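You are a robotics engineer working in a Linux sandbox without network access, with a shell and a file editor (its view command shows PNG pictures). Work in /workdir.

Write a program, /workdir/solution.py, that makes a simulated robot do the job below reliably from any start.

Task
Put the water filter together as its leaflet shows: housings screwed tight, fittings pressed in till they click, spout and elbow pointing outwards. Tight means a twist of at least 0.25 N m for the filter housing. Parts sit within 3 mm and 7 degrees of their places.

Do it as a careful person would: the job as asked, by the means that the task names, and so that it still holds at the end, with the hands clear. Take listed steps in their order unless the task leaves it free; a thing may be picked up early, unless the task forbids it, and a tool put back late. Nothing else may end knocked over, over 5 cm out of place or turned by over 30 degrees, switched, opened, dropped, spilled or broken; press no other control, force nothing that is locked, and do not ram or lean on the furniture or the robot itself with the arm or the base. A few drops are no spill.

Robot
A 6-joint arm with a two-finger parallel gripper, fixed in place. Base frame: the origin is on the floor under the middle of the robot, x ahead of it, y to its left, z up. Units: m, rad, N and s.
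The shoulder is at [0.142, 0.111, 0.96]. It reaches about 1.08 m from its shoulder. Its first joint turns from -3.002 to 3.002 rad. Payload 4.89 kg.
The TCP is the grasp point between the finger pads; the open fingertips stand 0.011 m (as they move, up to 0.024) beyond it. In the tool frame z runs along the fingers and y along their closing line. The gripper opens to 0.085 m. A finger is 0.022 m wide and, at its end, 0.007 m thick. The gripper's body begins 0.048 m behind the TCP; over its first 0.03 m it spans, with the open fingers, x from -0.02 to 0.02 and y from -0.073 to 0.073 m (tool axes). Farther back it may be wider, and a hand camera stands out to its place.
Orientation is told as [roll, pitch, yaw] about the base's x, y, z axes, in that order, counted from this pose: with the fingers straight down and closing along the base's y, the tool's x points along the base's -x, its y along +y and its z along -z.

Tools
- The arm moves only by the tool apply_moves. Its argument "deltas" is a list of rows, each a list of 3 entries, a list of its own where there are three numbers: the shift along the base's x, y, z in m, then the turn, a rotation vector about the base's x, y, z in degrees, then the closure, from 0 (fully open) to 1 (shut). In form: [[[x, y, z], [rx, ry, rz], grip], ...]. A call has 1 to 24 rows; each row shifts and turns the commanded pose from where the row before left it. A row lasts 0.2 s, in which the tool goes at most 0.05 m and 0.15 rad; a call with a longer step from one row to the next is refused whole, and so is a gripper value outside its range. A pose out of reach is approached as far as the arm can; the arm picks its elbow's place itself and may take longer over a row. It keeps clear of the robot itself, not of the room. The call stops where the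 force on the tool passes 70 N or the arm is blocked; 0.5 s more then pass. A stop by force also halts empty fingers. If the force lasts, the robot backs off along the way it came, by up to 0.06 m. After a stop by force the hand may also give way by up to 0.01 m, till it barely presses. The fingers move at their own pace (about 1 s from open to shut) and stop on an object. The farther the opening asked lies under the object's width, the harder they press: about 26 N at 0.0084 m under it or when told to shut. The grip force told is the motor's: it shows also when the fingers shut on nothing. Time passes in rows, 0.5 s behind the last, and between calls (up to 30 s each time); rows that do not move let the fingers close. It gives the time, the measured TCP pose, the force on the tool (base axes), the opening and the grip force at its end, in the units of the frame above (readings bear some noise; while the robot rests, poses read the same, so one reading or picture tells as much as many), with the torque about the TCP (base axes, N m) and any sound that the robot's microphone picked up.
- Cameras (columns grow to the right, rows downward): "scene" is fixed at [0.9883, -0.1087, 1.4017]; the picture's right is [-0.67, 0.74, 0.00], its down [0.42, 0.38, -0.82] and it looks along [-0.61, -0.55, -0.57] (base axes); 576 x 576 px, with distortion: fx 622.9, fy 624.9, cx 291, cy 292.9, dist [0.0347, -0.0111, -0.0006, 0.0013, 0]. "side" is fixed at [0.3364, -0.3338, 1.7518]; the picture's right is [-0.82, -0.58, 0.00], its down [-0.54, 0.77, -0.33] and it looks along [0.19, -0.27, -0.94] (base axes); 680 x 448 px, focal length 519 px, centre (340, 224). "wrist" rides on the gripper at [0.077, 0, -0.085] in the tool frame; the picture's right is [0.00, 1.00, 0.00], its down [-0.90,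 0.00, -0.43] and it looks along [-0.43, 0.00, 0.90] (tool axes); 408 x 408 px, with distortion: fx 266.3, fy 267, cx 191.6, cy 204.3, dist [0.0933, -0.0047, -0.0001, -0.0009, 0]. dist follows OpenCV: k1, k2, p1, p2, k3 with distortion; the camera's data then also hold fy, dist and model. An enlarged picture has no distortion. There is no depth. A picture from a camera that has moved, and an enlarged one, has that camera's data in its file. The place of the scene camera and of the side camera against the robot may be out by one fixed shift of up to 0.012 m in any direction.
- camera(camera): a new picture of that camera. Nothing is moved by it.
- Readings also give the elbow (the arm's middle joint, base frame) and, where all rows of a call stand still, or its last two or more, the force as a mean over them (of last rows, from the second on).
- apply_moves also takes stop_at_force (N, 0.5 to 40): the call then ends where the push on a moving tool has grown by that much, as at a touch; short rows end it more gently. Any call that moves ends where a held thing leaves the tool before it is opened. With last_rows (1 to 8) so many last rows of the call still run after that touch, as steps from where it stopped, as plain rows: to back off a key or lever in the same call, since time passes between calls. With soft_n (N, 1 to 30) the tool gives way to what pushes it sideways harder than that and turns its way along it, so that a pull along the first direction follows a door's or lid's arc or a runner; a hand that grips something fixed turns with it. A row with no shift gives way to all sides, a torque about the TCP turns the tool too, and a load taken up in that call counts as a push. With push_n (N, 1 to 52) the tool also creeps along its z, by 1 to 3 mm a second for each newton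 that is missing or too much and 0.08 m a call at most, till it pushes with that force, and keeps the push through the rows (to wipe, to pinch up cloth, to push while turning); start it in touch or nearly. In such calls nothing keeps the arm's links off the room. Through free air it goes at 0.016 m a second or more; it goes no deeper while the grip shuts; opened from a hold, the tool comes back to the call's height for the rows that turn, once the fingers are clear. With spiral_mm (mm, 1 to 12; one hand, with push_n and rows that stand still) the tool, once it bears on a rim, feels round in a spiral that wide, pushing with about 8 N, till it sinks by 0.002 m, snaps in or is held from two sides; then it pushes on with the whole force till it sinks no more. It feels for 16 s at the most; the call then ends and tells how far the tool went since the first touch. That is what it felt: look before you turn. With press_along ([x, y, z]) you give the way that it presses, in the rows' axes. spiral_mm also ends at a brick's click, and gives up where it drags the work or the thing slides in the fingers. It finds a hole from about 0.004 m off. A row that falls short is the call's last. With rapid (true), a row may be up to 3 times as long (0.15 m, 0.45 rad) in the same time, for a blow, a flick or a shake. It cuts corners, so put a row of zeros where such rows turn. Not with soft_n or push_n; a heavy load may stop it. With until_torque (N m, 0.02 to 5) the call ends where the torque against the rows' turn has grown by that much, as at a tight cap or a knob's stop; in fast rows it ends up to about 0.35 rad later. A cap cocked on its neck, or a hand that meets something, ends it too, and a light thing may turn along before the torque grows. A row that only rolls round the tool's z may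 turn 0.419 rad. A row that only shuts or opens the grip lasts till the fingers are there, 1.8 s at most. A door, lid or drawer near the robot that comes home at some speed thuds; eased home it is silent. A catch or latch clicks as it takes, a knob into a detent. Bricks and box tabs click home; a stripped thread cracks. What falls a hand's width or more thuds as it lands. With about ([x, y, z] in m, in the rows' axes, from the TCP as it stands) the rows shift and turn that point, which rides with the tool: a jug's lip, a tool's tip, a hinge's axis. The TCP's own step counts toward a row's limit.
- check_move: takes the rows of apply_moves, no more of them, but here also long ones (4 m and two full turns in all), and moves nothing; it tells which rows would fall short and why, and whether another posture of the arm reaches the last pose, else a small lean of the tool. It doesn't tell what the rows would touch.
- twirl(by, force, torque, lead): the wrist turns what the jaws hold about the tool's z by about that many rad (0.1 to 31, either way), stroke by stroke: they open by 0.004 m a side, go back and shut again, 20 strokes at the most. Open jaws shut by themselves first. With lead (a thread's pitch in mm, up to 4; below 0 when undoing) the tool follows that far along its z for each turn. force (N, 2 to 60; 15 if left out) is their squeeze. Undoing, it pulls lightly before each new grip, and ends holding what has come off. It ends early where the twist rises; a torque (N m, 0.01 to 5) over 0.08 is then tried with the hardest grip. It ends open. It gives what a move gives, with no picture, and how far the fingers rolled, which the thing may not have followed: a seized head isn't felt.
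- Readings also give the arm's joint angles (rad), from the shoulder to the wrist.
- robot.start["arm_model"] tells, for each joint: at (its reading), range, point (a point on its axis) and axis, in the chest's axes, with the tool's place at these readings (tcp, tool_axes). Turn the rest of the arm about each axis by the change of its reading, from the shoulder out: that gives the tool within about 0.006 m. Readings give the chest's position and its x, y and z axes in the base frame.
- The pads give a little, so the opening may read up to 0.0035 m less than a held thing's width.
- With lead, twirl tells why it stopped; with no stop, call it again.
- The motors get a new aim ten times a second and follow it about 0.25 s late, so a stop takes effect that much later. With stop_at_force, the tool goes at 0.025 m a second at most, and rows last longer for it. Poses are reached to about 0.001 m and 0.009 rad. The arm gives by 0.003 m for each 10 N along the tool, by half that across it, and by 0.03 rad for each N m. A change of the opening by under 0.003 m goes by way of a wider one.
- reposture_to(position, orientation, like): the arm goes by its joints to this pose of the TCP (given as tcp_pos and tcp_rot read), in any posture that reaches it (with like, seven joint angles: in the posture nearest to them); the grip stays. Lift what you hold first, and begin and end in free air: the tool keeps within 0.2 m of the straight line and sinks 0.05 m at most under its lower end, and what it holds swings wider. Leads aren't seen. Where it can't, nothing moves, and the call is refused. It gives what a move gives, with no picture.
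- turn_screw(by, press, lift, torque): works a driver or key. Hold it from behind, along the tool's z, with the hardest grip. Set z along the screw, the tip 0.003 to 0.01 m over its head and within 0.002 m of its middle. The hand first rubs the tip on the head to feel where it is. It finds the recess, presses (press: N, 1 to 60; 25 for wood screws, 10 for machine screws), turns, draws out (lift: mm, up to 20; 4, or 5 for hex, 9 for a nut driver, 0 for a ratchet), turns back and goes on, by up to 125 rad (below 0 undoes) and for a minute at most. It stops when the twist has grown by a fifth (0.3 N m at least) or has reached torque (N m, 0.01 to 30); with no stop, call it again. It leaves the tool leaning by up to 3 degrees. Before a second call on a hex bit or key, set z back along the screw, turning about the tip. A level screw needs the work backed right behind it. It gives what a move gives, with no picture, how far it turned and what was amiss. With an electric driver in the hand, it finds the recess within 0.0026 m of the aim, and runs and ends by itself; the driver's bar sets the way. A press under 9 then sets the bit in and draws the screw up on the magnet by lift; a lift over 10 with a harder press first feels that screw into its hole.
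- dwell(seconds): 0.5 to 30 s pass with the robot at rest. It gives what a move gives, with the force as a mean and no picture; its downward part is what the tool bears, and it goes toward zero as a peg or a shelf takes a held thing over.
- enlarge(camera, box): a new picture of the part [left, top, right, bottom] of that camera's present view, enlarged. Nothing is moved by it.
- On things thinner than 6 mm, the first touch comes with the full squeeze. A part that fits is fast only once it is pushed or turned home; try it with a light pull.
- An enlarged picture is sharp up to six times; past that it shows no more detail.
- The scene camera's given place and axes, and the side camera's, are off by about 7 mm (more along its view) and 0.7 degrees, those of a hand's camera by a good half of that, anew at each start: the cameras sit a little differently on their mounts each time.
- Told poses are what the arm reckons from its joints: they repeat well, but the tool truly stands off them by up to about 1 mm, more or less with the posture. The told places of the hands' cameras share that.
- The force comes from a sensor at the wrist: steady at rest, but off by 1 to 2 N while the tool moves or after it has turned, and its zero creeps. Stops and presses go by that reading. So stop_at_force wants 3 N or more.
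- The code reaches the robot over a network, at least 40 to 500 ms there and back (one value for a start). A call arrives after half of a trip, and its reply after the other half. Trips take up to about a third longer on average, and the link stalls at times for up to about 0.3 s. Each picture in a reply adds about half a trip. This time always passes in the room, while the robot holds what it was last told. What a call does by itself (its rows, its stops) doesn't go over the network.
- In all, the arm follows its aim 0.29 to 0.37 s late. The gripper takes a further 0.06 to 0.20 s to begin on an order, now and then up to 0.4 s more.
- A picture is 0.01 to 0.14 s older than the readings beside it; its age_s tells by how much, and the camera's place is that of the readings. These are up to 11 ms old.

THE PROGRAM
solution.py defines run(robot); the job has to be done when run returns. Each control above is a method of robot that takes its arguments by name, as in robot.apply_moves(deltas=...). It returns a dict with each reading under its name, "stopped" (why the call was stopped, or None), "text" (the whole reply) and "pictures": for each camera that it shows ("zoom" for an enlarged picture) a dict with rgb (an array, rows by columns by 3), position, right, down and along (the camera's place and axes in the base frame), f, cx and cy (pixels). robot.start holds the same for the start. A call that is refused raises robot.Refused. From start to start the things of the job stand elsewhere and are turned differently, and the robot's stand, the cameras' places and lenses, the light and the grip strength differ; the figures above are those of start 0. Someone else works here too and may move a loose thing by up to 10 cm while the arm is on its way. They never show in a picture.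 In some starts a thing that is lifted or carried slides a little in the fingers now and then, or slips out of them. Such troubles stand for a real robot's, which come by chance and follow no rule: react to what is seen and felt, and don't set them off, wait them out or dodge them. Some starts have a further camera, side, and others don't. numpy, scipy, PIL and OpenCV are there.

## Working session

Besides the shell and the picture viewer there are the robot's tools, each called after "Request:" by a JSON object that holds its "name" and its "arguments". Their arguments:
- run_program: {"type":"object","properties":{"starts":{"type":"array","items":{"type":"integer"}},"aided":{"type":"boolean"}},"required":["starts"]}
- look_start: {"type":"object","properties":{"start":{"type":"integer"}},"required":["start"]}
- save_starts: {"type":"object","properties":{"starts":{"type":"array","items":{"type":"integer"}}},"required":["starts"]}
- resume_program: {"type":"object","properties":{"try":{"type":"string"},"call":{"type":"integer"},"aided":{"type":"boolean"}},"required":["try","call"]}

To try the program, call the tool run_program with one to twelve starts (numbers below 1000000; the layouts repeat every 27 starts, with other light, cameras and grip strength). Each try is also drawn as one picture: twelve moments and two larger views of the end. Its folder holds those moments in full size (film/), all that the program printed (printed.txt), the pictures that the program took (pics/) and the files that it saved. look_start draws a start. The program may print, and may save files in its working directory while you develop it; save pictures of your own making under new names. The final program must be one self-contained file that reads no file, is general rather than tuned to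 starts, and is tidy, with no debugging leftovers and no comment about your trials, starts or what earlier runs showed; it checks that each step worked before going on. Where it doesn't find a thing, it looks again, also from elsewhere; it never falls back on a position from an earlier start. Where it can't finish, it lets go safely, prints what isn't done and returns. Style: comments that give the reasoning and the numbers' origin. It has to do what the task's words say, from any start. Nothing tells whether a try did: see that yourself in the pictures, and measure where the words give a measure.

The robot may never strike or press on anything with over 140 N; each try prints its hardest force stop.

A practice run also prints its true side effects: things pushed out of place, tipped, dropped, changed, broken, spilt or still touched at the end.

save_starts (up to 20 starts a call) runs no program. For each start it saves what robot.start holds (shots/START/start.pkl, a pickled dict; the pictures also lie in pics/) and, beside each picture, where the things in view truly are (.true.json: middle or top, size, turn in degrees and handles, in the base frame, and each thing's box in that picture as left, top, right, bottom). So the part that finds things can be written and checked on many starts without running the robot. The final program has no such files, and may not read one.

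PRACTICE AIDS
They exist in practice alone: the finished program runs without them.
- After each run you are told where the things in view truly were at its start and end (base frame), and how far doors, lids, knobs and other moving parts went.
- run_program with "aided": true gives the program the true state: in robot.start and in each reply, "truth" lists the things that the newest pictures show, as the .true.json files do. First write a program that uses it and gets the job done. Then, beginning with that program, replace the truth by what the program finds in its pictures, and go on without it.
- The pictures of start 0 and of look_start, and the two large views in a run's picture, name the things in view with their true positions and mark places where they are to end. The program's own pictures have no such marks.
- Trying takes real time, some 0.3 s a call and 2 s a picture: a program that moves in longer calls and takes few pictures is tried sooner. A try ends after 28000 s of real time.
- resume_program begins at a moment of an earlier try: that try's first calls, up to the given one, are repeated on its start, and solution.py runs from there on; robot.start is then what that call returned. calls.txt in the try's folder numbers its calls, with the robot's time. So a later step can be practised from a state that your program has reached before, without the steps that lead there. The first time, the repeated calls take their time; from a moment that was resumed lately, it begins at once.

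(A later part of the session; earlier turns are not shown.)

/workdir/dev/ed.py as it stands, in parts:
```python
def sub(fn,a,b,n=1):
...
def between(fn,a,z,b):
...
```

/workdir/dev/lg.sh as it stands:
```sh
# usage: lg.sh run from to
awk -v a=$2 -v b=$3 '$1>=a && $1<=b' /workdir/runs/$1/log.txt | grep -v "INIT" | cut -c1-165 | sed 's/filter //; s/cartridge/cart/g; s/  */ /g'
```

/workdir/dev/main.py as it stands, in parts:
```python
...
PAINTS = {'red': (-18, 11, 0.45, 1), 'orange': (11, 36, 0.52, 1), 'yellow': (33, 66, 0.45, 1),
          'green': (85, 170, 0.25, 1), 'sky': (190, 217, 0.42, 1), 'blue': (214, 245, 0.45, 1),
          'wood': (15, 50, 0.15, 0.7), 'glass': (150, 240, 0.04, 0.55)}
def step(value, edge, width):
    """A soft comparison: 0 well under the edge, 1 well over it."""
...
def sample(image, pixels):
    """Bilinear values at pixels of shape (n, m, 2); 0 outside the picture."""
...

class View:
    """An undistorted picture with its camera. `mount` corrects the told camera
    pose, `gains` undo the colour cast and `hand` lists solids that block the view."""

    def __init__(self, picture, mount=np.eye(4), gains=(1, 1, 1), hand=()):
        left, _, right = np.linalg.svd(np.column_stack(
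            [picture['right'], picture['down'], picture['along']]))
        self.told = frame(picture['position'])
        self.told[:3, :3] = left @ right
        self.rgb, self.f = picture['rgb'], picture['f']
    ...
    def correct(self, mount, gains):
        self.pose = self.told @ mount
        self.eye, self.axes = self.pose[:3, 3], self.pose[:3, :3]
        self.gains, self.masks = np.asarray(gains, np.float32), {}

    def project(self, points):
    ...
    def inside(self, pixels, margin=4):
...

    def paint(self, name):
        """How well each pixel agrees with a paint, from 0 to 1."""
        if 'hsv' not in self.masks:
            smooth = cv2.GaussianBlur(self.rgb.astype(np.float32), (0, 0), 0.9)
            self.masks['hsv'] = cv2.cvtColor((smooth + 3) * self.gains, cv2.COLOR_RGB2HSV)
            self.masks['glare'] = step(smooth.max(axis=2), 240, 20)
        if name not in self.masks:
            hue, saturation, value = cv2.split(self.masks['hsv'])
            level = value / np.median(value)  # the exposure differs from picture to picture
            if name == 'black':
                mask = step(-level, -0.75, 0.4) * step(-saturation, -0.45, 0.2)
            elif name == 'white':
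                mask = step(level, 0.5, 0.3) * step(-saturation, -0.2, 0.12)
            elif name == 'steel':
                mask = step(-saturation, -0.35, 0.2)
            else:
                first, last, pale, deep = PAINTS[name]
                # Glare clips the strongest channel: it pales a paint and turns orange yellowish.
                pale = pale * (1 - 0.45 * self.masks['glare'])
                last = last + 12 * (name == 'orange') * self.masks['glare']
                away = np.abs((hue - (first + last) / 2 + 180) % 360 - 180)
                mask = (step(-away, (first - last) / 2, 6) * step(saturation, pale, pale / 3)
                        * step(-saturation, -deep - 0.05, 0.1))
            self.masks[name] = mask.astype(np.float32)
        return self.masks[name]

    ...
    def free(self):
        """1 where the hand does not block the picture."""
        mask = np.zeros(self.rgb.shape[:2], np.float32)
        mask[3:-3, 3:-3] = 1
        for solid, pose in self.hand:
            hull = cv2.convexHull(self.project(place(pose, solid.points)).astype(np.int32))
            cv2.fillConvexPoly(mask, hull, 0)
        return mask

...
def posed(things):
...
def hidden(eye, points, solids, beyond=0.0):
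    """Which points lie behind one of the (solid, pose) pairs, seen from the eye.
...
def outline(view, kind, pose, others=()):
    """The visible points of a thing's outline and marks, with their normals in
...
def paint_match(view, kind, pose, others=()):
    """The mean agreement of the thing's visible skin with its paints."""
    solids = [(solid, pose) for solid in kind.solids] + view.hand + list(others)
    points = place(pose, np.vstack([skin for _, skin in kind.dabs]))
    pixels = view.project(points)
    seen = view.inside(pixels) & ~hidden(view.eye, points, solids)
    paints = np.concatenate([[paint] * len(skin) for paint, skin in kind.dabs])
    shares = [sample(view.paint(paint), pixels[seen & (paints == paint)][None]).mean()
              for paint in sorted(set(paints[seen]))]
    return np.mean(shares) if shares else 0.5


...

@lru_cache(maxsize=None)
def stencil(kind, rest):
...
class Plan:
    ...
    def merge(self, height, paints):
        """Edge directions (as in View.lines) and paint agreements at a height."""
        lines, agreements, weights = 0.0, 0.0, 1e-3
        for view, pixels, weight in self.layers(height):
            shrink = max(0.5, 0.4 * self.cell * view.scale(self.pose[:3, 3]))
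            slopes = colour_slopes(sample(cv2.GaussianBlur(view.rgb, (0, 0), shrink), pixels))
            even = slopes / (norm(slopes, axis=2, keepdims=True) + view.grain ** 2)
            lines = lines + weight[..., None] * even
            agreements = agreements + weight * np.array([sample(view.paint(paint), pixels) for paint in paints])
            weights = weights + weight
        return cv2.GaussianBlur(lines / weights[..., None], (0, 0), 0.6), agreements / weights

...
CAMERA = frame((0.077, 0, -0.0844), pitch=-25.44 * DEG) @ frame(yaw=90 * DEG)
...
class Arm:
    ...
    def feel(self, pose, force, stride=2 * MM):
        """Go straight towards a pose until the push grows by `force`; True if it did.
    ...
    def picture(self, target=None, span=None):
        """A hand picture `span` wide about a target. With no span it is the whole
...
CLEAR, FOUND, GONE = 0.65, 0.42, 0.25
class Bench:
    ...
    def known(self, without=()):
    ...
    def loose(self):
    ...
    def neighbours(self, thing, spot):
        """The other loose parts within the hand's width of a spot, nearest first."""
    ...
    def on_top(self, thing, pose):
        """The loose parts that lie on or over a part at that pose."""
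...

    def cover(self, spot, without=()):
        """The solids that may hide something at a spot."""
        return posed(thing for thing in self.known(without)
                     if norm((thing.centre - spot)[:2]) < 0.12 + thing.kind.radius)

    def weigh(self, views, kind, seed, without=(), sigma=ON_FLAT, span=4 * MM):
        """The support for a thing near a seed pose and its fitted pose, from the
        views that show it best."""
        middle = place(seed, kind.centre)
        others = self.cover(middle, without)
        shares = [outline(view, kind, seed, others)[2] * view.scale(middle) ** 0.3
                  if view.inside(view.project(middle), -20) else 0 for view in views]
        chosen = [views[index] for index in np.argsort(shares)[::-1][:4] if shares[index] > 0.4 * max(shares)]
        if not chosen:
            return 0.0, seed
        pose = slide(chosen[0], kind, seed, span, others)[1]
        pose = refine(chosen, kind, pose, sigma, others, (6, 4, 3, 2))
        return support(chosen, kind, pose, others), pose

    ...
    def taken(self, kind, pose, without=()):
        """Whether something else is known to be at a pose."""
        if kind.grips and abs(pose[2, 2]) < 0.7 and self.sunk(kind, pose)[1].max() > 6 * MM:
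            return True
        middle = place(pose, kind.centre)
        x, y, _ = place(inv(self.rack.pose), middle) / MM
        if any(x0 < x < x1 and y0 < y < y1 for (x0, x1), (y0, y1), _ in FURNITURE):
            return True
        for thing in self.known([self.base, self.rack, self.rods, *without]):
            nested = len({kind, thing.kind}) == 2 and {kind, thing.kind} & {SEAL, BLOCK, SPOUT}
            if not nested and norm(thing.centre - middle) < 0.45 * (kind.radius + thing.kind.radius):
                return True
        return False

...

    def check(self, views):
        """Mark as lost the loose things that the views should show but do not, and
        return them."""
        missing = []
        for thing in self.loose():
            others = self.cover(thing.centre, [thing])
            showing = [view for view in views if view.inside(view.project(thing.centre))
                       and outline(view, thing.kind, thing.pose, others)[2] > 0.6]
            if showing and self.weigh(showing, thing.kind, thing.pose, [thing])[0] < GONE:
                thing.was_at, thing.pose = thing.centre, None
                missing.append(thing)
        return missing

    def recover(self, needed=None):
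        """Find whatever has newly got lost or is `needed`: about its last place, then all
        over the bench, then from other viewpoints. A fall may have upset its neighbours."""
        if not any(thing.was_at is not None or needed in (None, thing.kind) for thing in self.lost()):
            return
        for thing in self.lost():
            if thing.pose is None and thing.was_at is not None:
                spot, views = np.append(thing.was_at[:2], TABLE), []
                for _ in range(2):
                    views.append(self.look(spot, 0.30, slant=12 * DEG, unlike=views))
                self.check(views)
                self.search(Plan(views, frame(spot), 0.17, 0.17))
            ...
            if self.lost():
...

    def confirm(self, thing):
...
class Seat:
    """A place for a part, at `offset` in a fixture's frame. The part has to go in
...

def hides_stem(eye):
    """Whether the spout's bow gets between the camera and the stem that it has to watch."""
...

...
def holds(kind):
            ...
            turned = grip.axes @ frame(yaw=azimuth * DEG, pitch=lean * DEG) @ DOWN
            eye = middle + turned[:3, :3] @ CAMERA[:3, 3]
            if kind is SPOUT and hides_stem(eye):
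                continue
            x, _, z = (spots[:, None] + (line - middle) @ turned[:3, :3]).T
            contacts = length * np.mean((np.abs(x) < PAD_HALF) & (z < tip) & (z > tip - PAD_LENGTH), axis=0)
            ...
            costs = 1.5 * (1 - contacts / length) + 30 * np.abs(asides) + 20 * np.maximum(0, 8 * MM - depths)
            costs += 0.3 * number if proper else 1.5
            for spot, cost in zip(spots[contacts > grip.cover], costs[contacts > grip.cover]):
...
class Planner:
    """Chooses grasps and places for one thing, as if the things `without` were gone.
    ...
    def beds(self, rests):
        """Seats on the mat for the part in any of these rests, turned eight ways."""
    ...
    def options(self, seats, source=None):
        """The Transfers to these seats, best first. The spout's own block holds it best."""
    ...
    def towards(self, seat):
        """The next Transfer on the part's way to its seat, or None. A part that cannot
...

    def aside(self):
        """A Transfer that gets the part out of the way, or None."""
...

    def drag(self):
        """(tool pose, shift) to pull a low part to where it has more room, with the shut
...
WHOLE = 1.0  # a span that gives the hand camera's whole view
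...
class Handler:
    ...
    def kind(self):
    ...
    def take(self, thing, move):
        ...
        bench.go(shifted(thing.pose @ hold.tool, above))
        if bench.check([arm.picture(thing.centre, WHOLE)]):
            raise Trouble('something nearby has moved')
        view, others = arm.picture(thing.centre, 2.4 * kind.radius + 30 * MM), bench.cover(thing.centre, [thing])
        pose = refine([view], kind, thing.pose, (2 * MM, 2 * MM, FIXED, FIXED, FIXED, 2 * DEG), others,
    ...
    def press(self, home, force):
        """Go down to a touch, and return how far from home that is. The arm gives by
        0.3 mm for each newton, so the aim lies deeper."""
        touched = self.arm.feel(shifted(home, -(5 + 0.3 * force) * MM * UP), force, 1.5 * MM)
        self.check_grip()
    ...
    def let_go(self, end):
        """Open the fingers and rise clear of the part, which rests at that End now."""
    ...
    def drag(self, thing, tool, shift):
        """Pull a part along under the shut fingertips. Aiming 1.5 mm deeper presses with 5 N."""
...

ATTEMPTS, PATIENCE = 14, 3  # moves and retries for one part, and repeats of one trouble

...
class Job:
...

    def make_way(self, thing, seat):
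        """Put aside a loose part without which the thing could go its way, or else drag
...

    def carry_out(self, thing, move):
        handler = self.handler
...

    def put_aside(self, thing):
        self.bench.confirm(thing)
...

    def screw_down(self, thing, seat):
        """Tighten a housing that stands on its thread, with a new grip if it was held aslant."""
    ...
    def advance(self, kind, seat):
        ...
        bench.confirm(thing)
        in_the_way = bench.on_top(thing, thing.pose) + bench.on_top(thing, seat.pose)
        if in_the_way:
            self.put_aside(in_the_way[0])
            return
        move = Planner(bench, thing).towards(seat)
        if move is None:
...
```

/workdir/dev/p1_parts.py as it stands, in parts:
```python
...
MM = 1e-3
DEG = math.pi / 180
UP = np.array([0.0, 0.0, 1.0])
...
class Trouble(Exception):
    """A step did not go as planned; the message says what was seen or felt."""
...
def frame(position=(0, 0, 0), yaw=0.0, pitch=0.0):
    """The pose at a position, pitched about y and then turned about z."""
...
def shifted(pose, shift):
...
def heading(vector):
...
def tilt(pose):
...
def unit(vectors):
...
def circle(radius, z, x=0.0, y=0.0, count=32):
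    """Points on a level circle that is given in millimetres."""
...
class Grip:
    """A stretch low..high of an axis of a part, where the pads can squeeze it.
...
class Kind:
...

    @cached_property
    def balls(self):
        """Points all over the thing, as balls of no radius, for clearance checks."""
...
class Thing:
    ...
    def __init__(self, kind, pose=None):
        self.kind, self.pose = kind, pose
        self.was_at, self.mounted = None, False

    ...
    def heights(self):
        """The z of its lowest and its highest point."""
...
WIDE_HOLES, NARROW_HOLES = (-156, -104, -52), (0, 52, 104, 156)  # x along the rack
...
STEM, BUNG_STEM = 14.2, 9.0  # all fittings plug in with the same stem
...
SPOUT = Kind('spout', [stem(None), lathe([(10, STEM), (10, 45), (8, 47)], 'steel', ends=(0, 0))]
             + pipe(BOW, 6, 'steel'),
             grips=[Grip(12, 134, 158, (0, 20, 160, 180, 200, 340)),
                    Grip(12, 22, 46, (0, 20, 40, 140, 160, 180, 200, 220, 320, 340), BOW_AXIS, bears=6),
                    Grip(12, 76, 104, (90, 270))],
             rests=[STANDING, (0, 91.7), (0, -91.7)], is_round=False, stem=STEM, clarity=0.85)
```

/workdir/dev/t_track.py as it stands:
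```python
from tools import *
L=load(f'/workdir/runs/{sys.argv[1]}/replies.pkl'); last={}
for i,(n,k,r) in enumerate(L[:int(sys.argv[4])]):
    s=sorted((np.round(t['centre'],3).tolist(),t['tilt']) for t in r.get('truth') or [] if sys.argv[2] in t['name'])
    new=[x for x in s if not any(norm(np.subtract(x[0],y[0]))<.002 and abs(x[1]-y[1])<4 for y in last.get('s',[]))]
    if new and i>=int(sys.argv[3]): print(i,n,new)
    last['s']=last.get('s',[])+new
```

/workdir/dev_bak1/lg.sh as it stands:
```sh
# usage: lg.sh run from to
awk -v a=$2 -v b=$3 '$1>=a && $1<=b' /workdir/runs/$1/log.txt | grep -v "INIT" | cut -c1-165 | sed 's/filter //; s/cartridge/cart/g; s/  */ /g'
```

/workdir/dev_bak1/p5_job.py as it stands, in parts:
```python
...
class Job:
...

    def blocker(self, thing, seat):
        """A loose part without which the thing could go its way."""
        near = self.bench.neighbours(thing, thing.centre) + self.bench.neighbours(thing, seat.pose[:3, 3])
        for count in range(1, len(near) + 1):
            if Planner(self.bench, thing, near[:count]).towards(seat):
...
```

View /workdir/m.png

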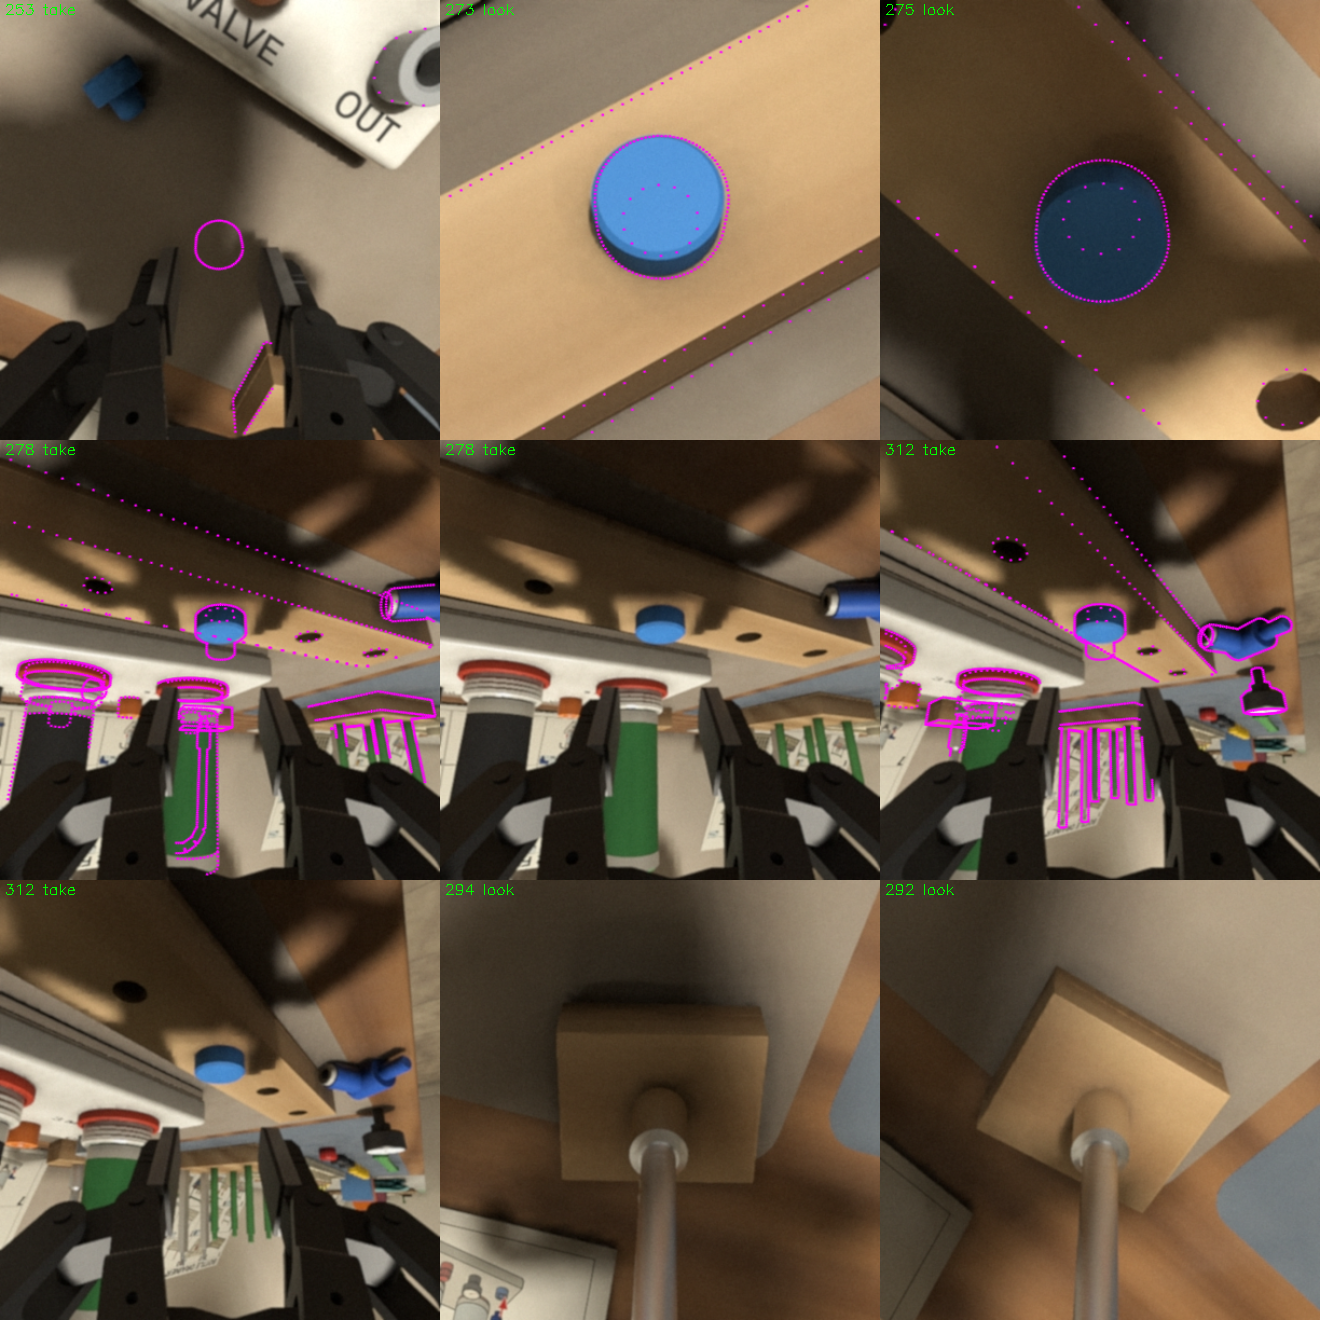

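```bash
cd /workdir/dev; sh lg.sh 024_start4 108 275 | cut -c1-150; python t_track.py 024_start4 seal 100 275; python t_track.py 024_start4 spout 100 275
```

```text
 108 214 study seal True best 0.87 moved[0.9 0.2 0.0]err[1.0 -0.4 -0.2] tilt 0/0
 112 224 study spout True best 0.68 moved[0.7 0.9 -1.4]
 112 224 take spout cost 1.2 0,160,-22,0 lean 24,22 play 0.015 -> ('spout block', '[0.0 0.0 15.8]')
 121 247 hover [-0.1 0.6] open 12.1/12.0 settle [-0.1 -0.1 0.0] [0.0 -0.2 0.1] score 0.51 
 124 254 TROUBLE in watch it does not show in the fingers
 127 261 TROUBLE in watch it does not show in the fingers
 135 284 base best 0.72 [-0.0 -0.1] -0.0 err[-0.4 -0.4 0.0] tilt 0/0
 139 294 study seal True best 0.84 moved[-0.3 0.4 0.0]err[0.7 0.0 -0.2] tilt 0/0
 143 304 study spout True best 0.67 moved[-9.1 -2.3 -1.2]
 143 304 take spout cost 0.7 0,0,22,0 lean 24,22 play 0.006 -> ('spout block', '[0.0 0.0 15.8]')
 152 329 hover [-1.4 -1.4] open 12.1/12.0 settle [-0.4 0.0 0.0] [-0.0 0.0 -0.0] score 0.59 
 155 336 watch best 0.75 slid [0.0 0.0 -0.0] [-0.0 0.0 0.0] open 12.1 
 156 336 sight [1.9 -1.3]
 158 343 press 6 left [0.8 0.5 11.0] F [-0.5 0.8 0.3] []
 159 345 press 10 left [0.5 0.7 11.0] F [0.2 0.2 1.6] []
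 161 347 watch best 0.75 slid [-0.0 0.0 0.0] [-0.0 0.0 -0.0] open 12.1 
 162 347 sight [2.0 -1.3]
 164 356 TROUBLE in press it met nothing where its seat should be
 167 362 watch best 0.76 slid [-0.1 -1.7 -1.3] [-1.9 0.4 0.3] open 12.1 
 168 362 sight [1.1 -1.0]
 170 368 press 4.0 left [1.1 0.5 12.3] F [0.7 0.3 0.4] []
 172 370 watch best 0.75 slid [0.0 0.0 0.0] [-0.0 0.0 0.0] open 12.1 
 173 370 sight [1.3 -1.1]
 175 377 press 4.0 left [0.5 1.0 12.2] F [0.2 -0.7 0.7] []
 177 379 watch best 0.77 slid [0.0 0.0 0.0] [-0.0 0.0 -0.0] open 12.1 
 178 379 sight [1.3 -0.8]
 180 385 press 4.0 left [0.7 0.1 12.3] F [-0.1 1.3 0.5] []
 182 387 watch best 0.76 slid [0.0 0.0 0.0] [-0.0 0.0 -0.0] open 12.1 
 183 387 sight [1.3 -0.9]
 185 394 press 4.0 left [0.9 0.1 12.3] F [-1.2 -0.1 0.9] []
 187 396 watch best 0.74 slid [0.0 0.0 0.0] [-0.0 0.0 -0.0] open 12.1 
 188 396 sight [1.1 -1.1]
 190 402 press 4.0 left [0.9 1.0 12.4] F [-0.5 -0.6 1.1] []
 192 404 watch best 0.74 slid [0.0 0.0 0.0] [-0.0 0.0 -0.0] open 12.1 
 193 404 sight [1.3 -0.9]
 195 410 press 4.0 left [0.5 0.7 12.6] F [0.7 0.0 0.4] []
 197 412 watch best 0.78 slid [0.0 0.0 0.0] [-0.0 0.0 -0.0] open 12.1 
 198 412 sight [1.1 -1.2]
 200 419 press 4.0 left [0.5 1.4 12.2] F [-0.1 1.2 0.4] []
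 202 421 watch best 0.75 slid [0.0 0.0 0.0] [-0.0 0.0 0.0] open 12.1 
 203 421 sight [1.4 -0.9]
 205 428 press 4.0 left [0.5 0.3 12.4] F [0.6 0.4 0.7] []
 207 430 watch best 0.76 slid [0.0 0.0 0.0] [-0.0 0.0 -0.0] open 12.1 
 208 430 sight [1.3 -1.0]
 210 436 press 4.0 left [0.9 1.7 12.3] F [0.0 -0.9 0.5] []
 212 439 watch best 0.74 slid [0.0 0.0 0.0] [-0.0 0.0 -0.0] open 12.1 
 213 439 sight [1.4 -1.1]
 215 446 press 4.0 left [0.3 0.5 12.4] F [0.4 0.2 0.2] []
 217 447 watch best 0.75 slid [0.0 0.0 0.0] [-0.0 0.0 -0.0] open 12.1 
 218 447 sight [1.4 -1.0]
 220 454 press 4.0 left [0.6 0.6 12.4] F [-0.1 0.3 0.5] []
 221 456 TROUBLE in set_in it does not go into its seat
 229 478 base best 0.76 [-0.0 0.1] 0.0 err[-0.4 -0.3 0.0] tilt 0/0
 233 491 study seal True best 0.87 moved[0.1 -0.5 0.0]err[0.9 -0.5 -0.2] tilt 0/0
 237 501 study spout True best 0.71 moved[-0.9 -0.5 0.9]
 237 501 take spout cost 1.3 0,180,-38,0 lean 40,38 play 0.006 -> ('spout block', '[0.0 0.0 15.8]')
 246 528 hover [-0.1 1.0] open 12.1/12.0 settle [-0.7 -1.6 0.2] [-0.4 0.4 -0.1] score 0.59 
 249 535 watch best 0.64 slid [0.0 -0.0 0.0] [0.0 -0.0 0.0] open 12.1 
 250 535 sight [0.3 -1.5]
 252 544 press 6 left [0.2 1.2 -3.1] F [-0.7 0.0 0.9] []
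 259 562 study seal True best 0.85 moved[-0.4 0.4 0.0]err[0.5 -0.1 -0.2] tilt 0/0
 259 562 take seal cost 1.7 0,0,0,0 lean 0,0 play 0.006 -> ('base', '[88.0 27.0 28.0]')
 262 569 check lost ['seal']
 262 569 TROUBLE in take something nearby has moved
100 apply_moves [([0.577, 0.495, 0.772], 1)]
261 apply_moves [([0.75, 0.566, 0.744], 1)]
262 enlarge [([0.753, 0.563, 0.743], 0)]
```

```bash
cd /workdir/dev; sh lg.sh 024_start8 430 500 | cut -c1-150; python t_track.py 024_start8 spout 400 500
```

```text
 432 1179 sight [0.2 -0.5]
 432 1179 inspect ok best 0.84 
 432 1179 MOUNT valve True real 1479
 436 1190 study spout True best 1.03 moved[-0.3 0.1 -0.1]
 436 1190 take spout cost 0.1 0,0,0,0 lean 2,0 play 0.006 -> ('base', '[110.0 -40.0 29.0]')
 446 1218 hover [0.5 0.6] open 12.0/12.0 settle [-0.5 -0.7 0.0] [-0.1 0.1 0.0] score 0.74 
 450 1230 watch best 0.91 slid [-0.2 0.9 -4.8] [0.9 -0.0 0.5] open 12.0 
 451 1230 sight [0.0 -0.5]
 453 1239 TROUBLE in press it met nothing where its seat should be
 457 1250 watch best 0.82 slid [-0.4 -0.6 1.7] [-0.7 0.1 -0.4] open 12.0 
 458 1250 sight [0.2 -0.8]
 460 1257 press 4.0 left [0.2 0.8 10.7] F [0.0 0.7 0.6] []
 461 1259 press 8.0 left [1.3 0.1 10.6] F [0.0 -0.1 0.3] []
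 463 1261 watch best 0.79 slid [0.0 0.0 0.0] [-0.0 -0.0 0.0] open 12.0 
 464 1261 sight [0.4 -0.8]
 466 1270 press 4.0 left [0.6 0.4 -3.6] F [-0.2 0.6 -0.7] []
 477 1288 base best 0.81 [0.3 -0.2] 0.1 err[-0.4 -0.4 0.0] tilt 0/0
 482 1306 study spout True best 0.89 moved[0.5 -0.6 -0.2]
 482 1306 take spout cost 0.3 0,20,0,-7 lean 2,0 play 0.006 -> ('base', '[110.0 -40.0 29.0]')
 491 1331 hover [0.5 -1.3] open 12.0/12.0 settle [-0.9 0.2 0.1] [-0.1 0.4 -0.6] score 0.64 
 495 1342 watch best 0.84 slid [0.7 -0.1 -1.5] [-0.1 -0.1 -1.2] open 12.0 
 496 1342 sight [-0.2 -0.4]
 498 1351 press 10 left [0.9 0.7 -1.8] F [0.2 0.1 0.7] ['snap']
```

```bash
cd /workdir/dev; OMP_NUM_THREADS=1 python t_pics.py 024_start4 121 124 124p 152 155 156 167 168 233
```

```text
(no output)
```

View /workdir/m.png

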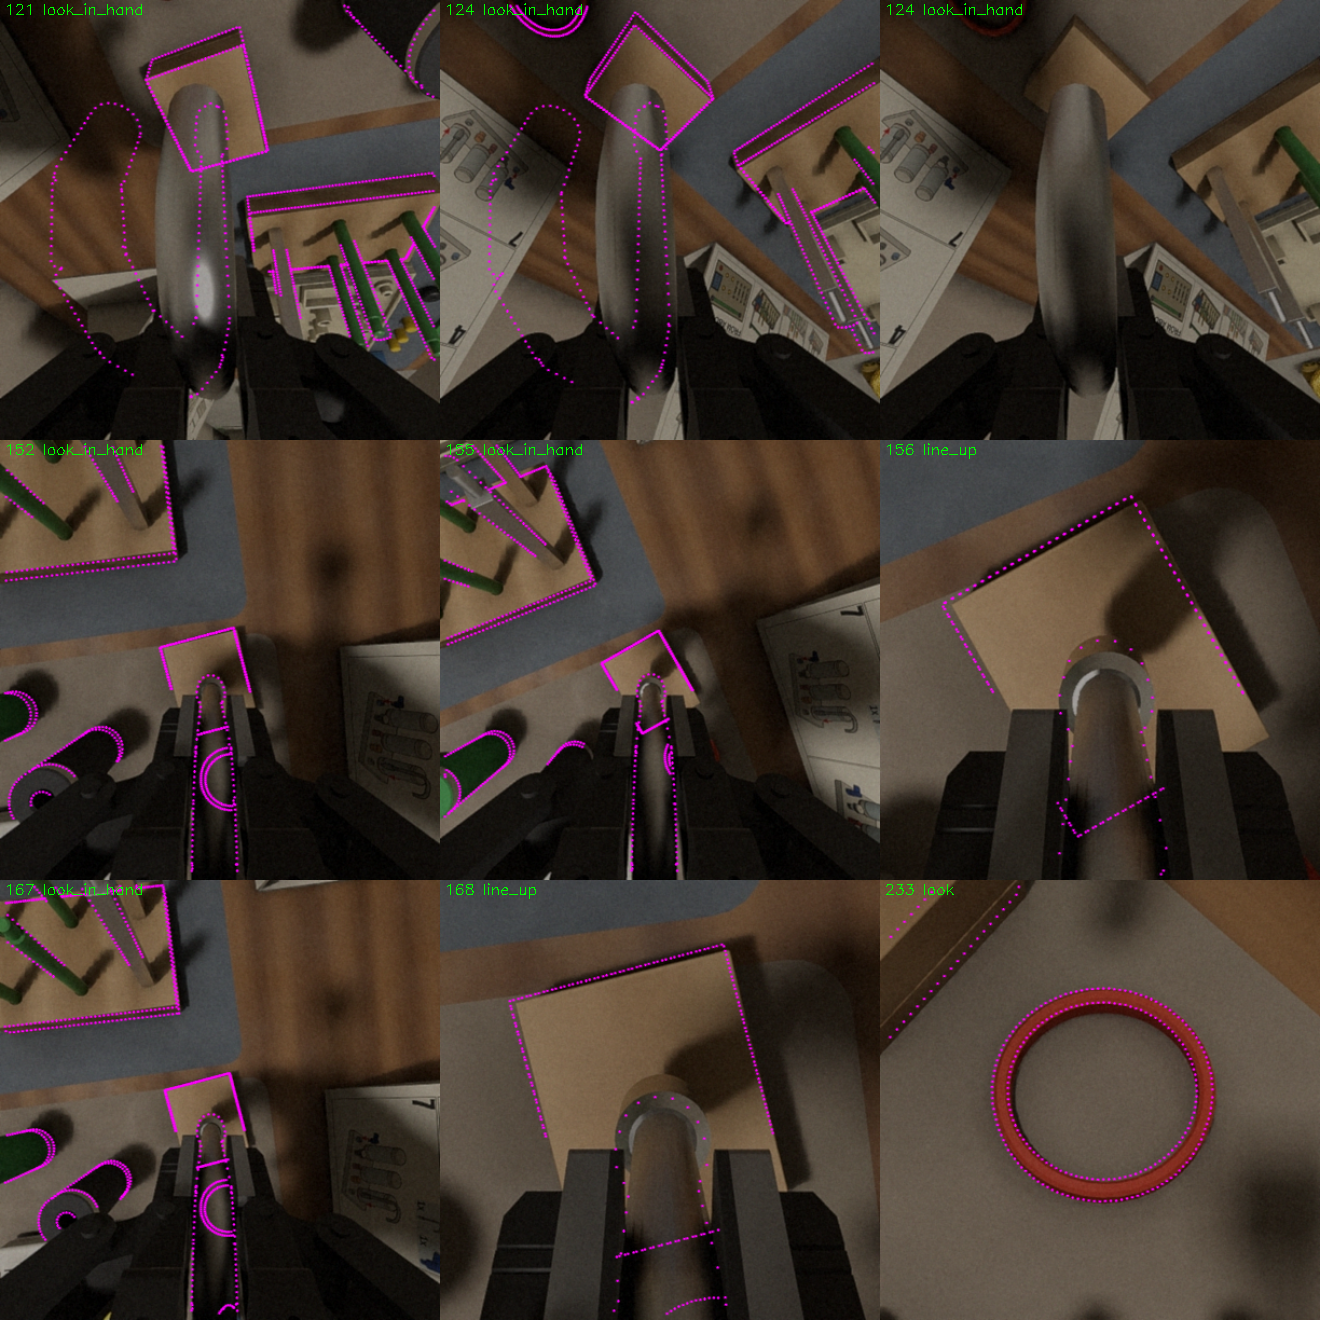

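```bash
cd /workdir/dev; cat t_plan.py; cat ed.py; cat build.sh; grep -h "take spout" ../runs/02[014]_start*/log.txt | cut -c11-130
```

```text
"""kinematic dry run of the planner on stored scenes"""
from t_search import *
import os; DEBUG=os.environ.get('D')
def bench_of(n):
    class R: start=pickle.load(open(f'/workdir/shots/{n}/start.pkl','rb'))
    b=Bench(Arm(R())); b.surveyed=True
    for t,p in zip([b.base,b.rack,b.rods]+b.things,pickle.load(open(f'/workdir/dev/scene{n}.pkl','rb'))): t.pose=p
    b.arm.linkage.lamp=place(b.rack.pose,LAMP_AT)
    return b
if __name__=='__main__':
  for n in map(int,sys.argv[1:]):
    b=bench_of(n); out=[]; t00=time.time()
    for kind,seat in steps(b):
        c=[t for t in b.loose() if t.kind is kind]
        if not c: out.append('none:'+kind.name); continue
        t=c[0]; s=kind.name.split()[-1][:4]+':'
        if b.on_top(t,t.pose): s+='UNDER '
        for k in range(4):
            t0=time.time(); P=Planner(b,t); m=P.towards(seat)
            if DEBUG and (m is None or DEBUG in kind.name): import t_why; print(s,' pick',t_why.why(P,t,likenesses(kind,t.pose),62*DEG,.03),'\n put',t_why.why(P,t,seat.poses(kind),93*DEG,seat.stations[0]))
            if m is None: s+='FAIL'; t.pose=seat.pose; break
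            p=m.target.pose
            s+='%.1f(%d,%d%s)'%(m.cost,tilt(m.source.pose@m.hold.tool@DOWN)/DEG+.5,tilt(p@m.hold.tool@DOWN)/DEG+.5,('t' if m.source.play<.005 else '')+('p' if m.hold.family[0]>=len(kind.grips) else ''))
            if time.time()-t0>4: s+='[%ds]'%(time.time()-t0)
            t.pose=p
            if kind.is_round and tilt(p)>1.8: t.pose=frame((*t.centre[:2],TABLE),heading(p[:3,2]))@kind.rests[1]
            if m.seat is seat: break
            s+='>' if m.seat.depth else '_>'
        if kind is HOUSING and not Planner(b,t).transfer(None,only=lambda h:h.family[2:]==(0,0)): s+='NOVERT'
        t.mounted=True; out+=[s] if len(s)>15 or 'FAIL' in s else []
    print(n,'%ds'%(time.time()-t00),' '.join(out),flush=True)
def sub(fn,a,b,n=1):
    s=open(fn).read(); assert s.count(a)==n,(fn,s.count(a),a[:70]); open(fn,'w').write(s.replace(a,b))
def between(fn,a,z,b):
    s=open(fn).read(); assert s.count(a)==1,(fn,s.count(a),a[:70]); i=s.index(a); j=s.index(z,i+len(a)) if z else len(s); open(fn,'w').write(s[:i]+b+s[j:])
cd /workdir/dev; cat p1_parts.py p2_vision.py p3_arm.py p4_*.py p5_*.py > main.py 2>/dev/null; true
take spout cost 1.5 1,20,-75,0 lean 26,25 play 0.006 -> ('spout block', '[0.0 0.0 15.8]')
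take spout cost 1.4 1,180,60,0 lean 32,30 play 0.006 -> ('spout block', '[0.0 0.0 15.8]')
take spout cost 0.7 0,180,-22,0 lean 24,22 play 0.006 -> ('filter base', '[110.0 -40.0 29.0]')
take spout cost 0.9 0,180,-30,0 lean 32,30 play 0.006 -> ('spout block', '[0.0 0.0 15.8]')
take spout cost 0.4 0,180,-15,0 lean 18,15 play 0.006 -> ('filter base', '[110.0 -40.0 29.0]')
take spout cost 1.3 0,0,38,0 lean 40,38 play 0.006 -> ('filter base', '[110.0 -40.0 29.0]')
take spout cost 1.5 1,20,-75,0 lean 26,25 play 0.006 -> ('rack', '[52.0 0.0 6.8]')
take spout cost 0.4 0,0,0,0 lean 7,0 play 0.015 -> ('filter base', '[110.0 -40.0 29.0]')
take spout cost 1.8 1,20,-75,0 lean 26,25 play 0.015 -> ('spout block', '[0.0 0.0 15.8]')
take spout cost 1.4 0,180,-38,0 lean 40,38 play 0.006 -> ('spout block', '[0.0 0.0 15.8]')
take spout cost 1.4 0,180,-38,0 lean 40,38 play 0.006 -> ('filter base', '[110.0 -40.0 29.0]')
take spout cost 1.8 1,180,53,0 lean 39,37 play 0.006 -> ('spout block', '[0.0 0.0 15.8]')
take spout cost 1.3 0,180,-38,0 lean 41,38 play 0.006 -> ('filter base', '[110.0 -40.0 29.0]')
take spout cost 1.2 0,160,-22,0 lean 24,22 play 0.015 -> ('spout block', '[0.0 0.0 15.8]')
take spout cost 0.7 0,0,22,0 lean 24,22 play 0.006 -> ('spout block', '[0.0 0.0 15.8]')
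take spout cost 1.3 0,180,-38,0 lean 40,38 play 0.006 -> ('spout block', '[0.0 0.0 15.8]')
take spout cost 0.7 0,0,22,0 lean 23,22 play 0.006 -> ('filter base', '[110.0 -40.0 29.0]')
take spout cost 0.2 0,0,0,0 lean 2,0 play 0.006 -> ('filter base', '[110.0 -40.0 29.0]')
take spout cost 3.9 2,270,75,0 lean 17,75 play 0.006 -> ('spout block', '[0.0 0.0 15.8]')
take spout cost 0.6 0,0,-22,0 lean 20,22 play 0.006 -> ('filter base', '[110.0 -40.0 29.0]')
take spout cost 0.1 0,0,0,0 lean 2,0 play 0.006 -> ('filter base', '[110.0 -40.0 29.0]')
take spout cost 0.3 0,20,0,-7 lean 2,0 play 0.006 -> ('filter base', '[110.0 -40.0 29.0]')
```

```bash
cd /workdir/dev; cat > x.py <<'EOF'
from ed import *
# --- memory: all paint masks at once, as bytes
between('p2_vision.py',"    def paint(self, name):","    @cached_property\n    def free",'''    def paint(self, name, pixels=None):
        """How well the given pixels, or all, agree with a paint, from 0 to 1."""
        if self.masks is None:
            self.masks = paint_masks(self.rgb, self.gains)
        mask = self.masks[name] if pixels is None else sample(self.masks[name], pixels)
        return mask * np.float32(1 / 255)

''')
sub('p2_vision.py',"np.asarray(gains, np.float32), {}","np.asarray(gains, np.float32), None")
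sub('p2_vision.py',"class View:\n",'''def paint_masks(rgb, gains):
    """How well each pixel agrees with each paint, as bytes to save memory."""
    smooth = cv2.GaussianBlur(rgb.astype(np.float32), (0, 0), 0.9)
    hue, saturation, value = cv2.split(cv2.cvtColor((smooth + 3) * gains, cv2.COLOR_RGB2HSV))
    level = value / np.median(value)  # the exposure differs from picture to picture
    masks = {'black': step(-level, -0.75, 0.4) * step(-saturation, -0.45, 0.2),
             'white': step(level, 0.5, 0.3) * step(-saturation, -0.2, 0.12),
             'steel': step(-saturation, -0.35, 0.2)}
    # Glare clips the strongest channel: it pales a paint and turns orange yellowish.
    glare = step(smooth.max(axis=2), 240, 20)
    for name, (first, last, pale, deep) in PAINTS.items():
        pale, last = pale * (1 - 0.45 * glare), last + 12 * (name == 'orange') * glare
        away = np.abs((hue - (first + last) / 2 + 180) % 360 - 180)
        masks[name] = (step(-away, (first - last) / 2, 6) * step(saturation, pale, pale / 3)
                       * step(-saturation, -deep - 0.05, 0.1))
    return {name: (255 * mask).round().astype(np.uint8) for name, mask in masks.items()}


class View:
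''')
sub('p2_vision.py',"sample(view.paint(paint), pixels[seen & (paints == paint)][None]).mean()\n              for paint in sorted(set(paints[seen]))]",
    "view.paint(paint, pixels[seen & (paints == paint)][None]).mean() for paint in sorted(set(paints[seen]))]")
sub('p2_vision.py',"[sample(view.paint(paint), pixels) for paint in paints]","[view.paint(paint, pixels) for paint in paints]")
sub('p2_vision.py',"mask = np.zeros(self.rgb.shape[:2], np.float32)","mask = np.zeros(self.rgb.shape[:2], np.uint8)")
# --- check: steep views only, covers by height, repeated alarms
between('p4_a_bench.py','    def cover(self, spot, without=()):','    def weigh(','''    def cover(self, spot, without=()):
        """The solids that may hide something at a spot, from up to 55 degrees off the vertical."""
        return posed(thing for thing in self.known(without) if norm((thing.centre - spot)[:2])
                     < thing.kind.radius + max(0.12, 1.4 * (thing.heights[1] - spot[2])))

''')
between('p4_a_bench.py','    def check(self, views):','    def recover(','''    def check(self, views):
        """Mark as lost the loose things that the views should show but do not, and return
        them. One that has been missed twice is taken to be just hard to see."""
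        missing = []
        for thing in self.loose():
            others = self.cover(thing.centre, [thing])
            showing = [view for view in views if view.inside(view.project(thing.centre))
                       and unit(view.eye - thing.centre)[2] > math.cos(55 * DEG)
                       and outline(view, thing.kind, thing.pose, others)[2] > 0.6]
            if showing and thing.missed < 2 and self.weigh(showing, thing.kind, thing.pose, [thing])[0] < GONE:
                thing.was_at, thing.pose = thing.centre, None
                thing.missed += 1
                missing.append(thing)
        return missing

''')
sub('p1_parts.py',"self.was_at, self.mounted = None, False","self.was_at, self.missed, self.mounted = None, 0, False")
sub('p4_c_hand.py','''        if bench.check([arm.picture(thing.centre, WHOLE)]):
            raise Trouble('something nearby has moved')
''','''        for moved in bench.check([arm.picture(thing.centre, WHOLE)]):
            raise Trouble(f'a {moved.kind.name} seems to have moved')
''')
# --- on its head over a hole
sub('p4_a_bench.py','''        """Whether something else is known to be at a pose."""''','''        """Whether something else is known to be at a pose. What seems to stand on its head
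        over a hole of the rack has the same outline as what hangs in that hole."""''')
sub('p4_a_bench.py','''        if any(x0 < x < x1 and''','''        if tilt(pose) > 160 * DEG and any(math.hypot(x - hole, y) < 4 for hole in WIDE_HOLES + NARROW_HOLES):
            return True
        if any(x0 < x < x1 and''')
# --- press deeper
sub('p4_c_hand.py','''The arm gives by
        0.3 mm for each newton, so the aim lies deeper."""
        touched = self.arm.feel(shifted(home, -(5 + 0.3 * force) * MM * UP)''','''The aim lies deeper,
        since the arm gives by 0.3 mm for each newton and a slide may have been misjudged."""
        touched = self.arm.feel(shifted(home, -(9 + 0.3 * force) * MM * UP)''')
# --- spout holds
sub('p1_parts.py',"Grip(12, 134, 158, (0, 20, 160, 180, 200, 340))","Grip(12, 134, 158, (0, 180))")
between('p4_b_plan.py','def hides_stem(eye):','@lru_cache','''def stem_view(eye):
    """The cost of watching the spout's stem from a point: infinite where the bow gets in
    between, and growing as the view gets too end-on to tell the collar's edges apart."""
    bow = [(solid, np.eye(4)) for solid in SPOUT.solids[3:]]
    if hidden(eye, np.vstack([circle(25, 0, count=8), circle(10, 45, count=8)]), bow).any():
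        return math.inf
    return max(0.0, 1 - norm(eye[:2]) / (75 * MM))


''')
sub('p4_b_plan.py','''            eye = middle + turned[:3, :3] @ CAMERA[:3, 3]
            if kind is SPOUT and hides_stem(eye):
                continue
''','''            view = stem_view(middle + turned[:3, :3] @ CAMERA[:3, 3]) if kind is SPOUT else 0.0
            if view == math.inf:
                continue
''')
sub('p4_b_plan.py',"costs += 0.3 * number if proper else 1.5","costs += view + (0.3 * number if proper else 1.5)")
# --- put aside so that it helps
between('p4_b_plan.py','    def aside(self):','    def drag(','''    def asides(self):
        """Transfers that get the part out of the way, best first. The spout may stay in
        its hole, with its bow turned elsewhere."""
        seats, pose = [], self.thing.pose
        for seat in self.perches:
            if norm((seat.pose - pose)[:2, 3]) > 10 * MM:
                seats.append(seat)
            elif self.kind is SPOUT:
                now = heading(pose[:3, 0]) - heading(seat.pose[:3, 0])
                seats += [Seat(seat.fixture, seat.offset @ frame(yaw=now + turn * DEG), STEM, seat.force, aimed=True)
                          for turn in range(45, 360, 45)]
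        return self.options(seats) or self.options(self.beds(self.kind.rests))

''')
between('p5_job.py','    def make_way(self, thing, seat):','    def carry_out(','''    def blockers(self, thing, seat):
        return self.bench.on_top(thing, thing.pose) + self.bench.on_top(thing, seat.pose)

    def make_way(self, thing, seat):
        """Put aside a loose part without which the thing could go its way, or else drag
        the thing out into the open."""
        near = self.bench.neighbours(thing, thing.centre) + self.bench.neighbours(thing, seat.pose[:3, 3])
        for count in range(len(near)):
            if Planner(self.bench, thing, near[:count + 1]).towards(seat):
                return self.put_aside(near[count], lambda: Planner(self.bench, thing, near[:count]).towards(seat))
        pull = Planner(self.bench, thing).drag()
        if pull is None:
            raise Trouble('found no way to take it')
        return self.handler.drag(thing, *pull)

''')
between('p5_job.py','    def put_aside(self, thing):','    def screw_down(','''    def put_aside(self, thing, is_clear):
        """Move a part away, if possible to where `is_clear()` comes true."""
        def helps(move):
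            now, thing.pose = thing.pose, move.target.pose
            clear = is_clear()
            thing.pose = now
            return clear

        self.bench.confirm(thing)
        moves = Planner(self.bench, thing).asides()
        if not moves:
            raise Trouble(f'the {thing.kind.name} is in the way')
        move = next(filter(helps, moves), moves[0])
        self.carry_out(thing, move)
        self.handler.let_go(move.target)

''')
sub('p5_job.py','''        in_the_way = bench.on_top(thing, thing.pose) + bench.on_top(thing, seat.pose)
        if in_the_way:
            self.put_aside(in_the_way[0])
            return
''','''        for other in self.blockers(thing, seat):
            self.put_aside(other, lambda: other not in self.blockers(thing, seat)
                           and Planner(bench, thing).towards(seat))
            return
''')
sub('p5_job.py',"ATTEMPTS, PATIENCE = 14, 3","ATTEMPTS, PATIENCE = 16, 4")
EOF
python x.py && sh build.sh && grep -n "view.paint(\|\.free\|\.masks" main.py && OMP_NUM_THREADS=1 python t_replay.py 024_start1 && OMP_NUM_THREADS=1 python t_plan.py 0 1 2 3 5 6 8 9 10 11 14 15
```

```text
376:        self.gains, self.masks = np.asarray(gains, np.float32), None
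397:        if self.masks is None:
398:            self.masks = paint_masks(self.rgb, self.gains)
399:        mask = self.masks[name] if pixels is None else sample(self.masks[name], pixels)
531:    shares = [view.paint(paint, pixels[seen & (paints == paint)][None]).mean() for paint in sorted(set(paints[seen]))]
689:    for yellow, green in itertools.product(blobs(view, view.paint('yellow'), level, 1.5e-4, 16e-4),
690:                                           blobs(view, view.paint('green'), level, 1.5e-4, 16e-4)):
735:            yield view, pixels, sample(view.free, pixels) * steep ** 8
745:            agreements = agreements + weight * np.array([view.paint(paint, pixels) for paint in paints])
1888:            return [Seat(bench.rack, frame(spot)) for spot in self.free_spots()]
1900:                for spot in self.free_spots() for rest in rests for yaw in range(0, 360, 45)]
41 apply_moves cpu 18.3 rss 322 MB
45 apply_moves cpu 13.2 rss 322 MB
60 apply_moves cpu 3.2 rss 380 MB
end of record at 60 apply_moves
rss 380 MB cpu 36.318815921
0 19s bung:2.1(30,38)_>5.2(13,75) spou:1.6(21,20)>0.1(0,0) elbo:0.7(15,15)_>2.5(30,60)>2.1(22,22)
1 14s spou:1.8(20,20)>0.1(0,0) elbo:1.7(0,0p)_>2.6(30,60)>1.4(15,15)
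2 11s spou:2.1(37,36)>1.4(38,38) elbo:2.5(30,60)>1.9(30,30)
3 13s seal:UNDER 1.6(0,0) none:spout elbo:1.9(0,0p)_>2.5(30,60)>1.9(30,30)
5 15s seal:UNDER 3.9(38,38) seal:UNDER 1.6(0,0) bung:2.1(30,38)_>3.5(13,75) elbo:2.6(15,15p)[4s]_>2.6(30,60)>1.5(15,15)
6 10s bung:3.3(60,30)_>3.5(15,75) elbo:2.5(30,60)>1.5(15,15)
8 13s elbo:1.3(0,0)[4s]_>2.5(30,60)>1.5(15,15)
9 10s elbo:FAIL
10 11s seal:UNDER 1.7(0,0) bung:2.2(15,53)_>2.2(24,38) none:housing spou:2.1(37,36)>1.4(38,38) elbo:0.3(0,0)_>2.5(30,60)>1.4(15,15)
11 16s seal:UNDER FAIL valv:FAIL spou:2.0(26,25)>2.4(45,45) elbo:0.6(0,0)[4s]_>2.5(30,60)>1.4(15,15)
14 11s elbo:1.5(0,0p)_>2.5(30,60)>1.4(15,15)
15 15s bung:2.0(45,23)_>2.5(9,53) spou:2.1(37,36)>1.4(38,38) elbo:2.5(15,15)[4s]_>2.5(30,60)>1.4(15,15)
```

```bash
cd /workdir/dev; cat > x.py <<'EOF'
from ed import *
sub('p4_c_hand.py','''        for moved in bench.check([arm.picture(thing.centre, WHOLE)]):
            raise Trouble(f'a {moved.kind.name} seems to have moved')
''','''        moved = bench.check([arm.picture(thing.centre, WHOLE)])
        if moved:
            raise Trouble(f'a {moved[0].kind.name} seems to have moved')
''')
sub('p5_job.py','''        for other in self.blockers(thing, seat):
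            self.put_aside(other, lambda: other not in self.blockers(thing, seat)
                           and Planner(bench, thing).towards(seat))
            return
''','''        other = self.blocker(thing, seat)
        if other:
            self.put_aside(other, lambda: not self.blocker(thing, seat) and Planner(bench, thing).towards(seat))
            return
''')
sub('p5_job.py','''    def blockers(self, thing, seat):
        return self.bench.on_top(thing, thing.pose) + self.bench.on_top(thing, seat.pose)
''','''    def blocker(self, thing, seat):
        """A loose part that lies on the thing or on its seat, or None."""
        return next(iter(self.bench.on_top(thing, thing.pose) + self.bench.on_top(thing, seat.pose)), None)
''')
sub('p2_vision.py','''.mean() for paint in sorted(set(paints[seen]))]''','''.mean()
              for paint in sorted(set(paints[seen]))]''')
EOF
python x.py; sh build.sh; python -c "import main"; rm -f /workdir/runs/01[0-9]_start*/pics/* ; cat /workdir/solution.py
```

```text
import sys; sys.path.insert(0,'/workdir/dev')
import devrun
def run(robot):
    devrun.full(robot)
```

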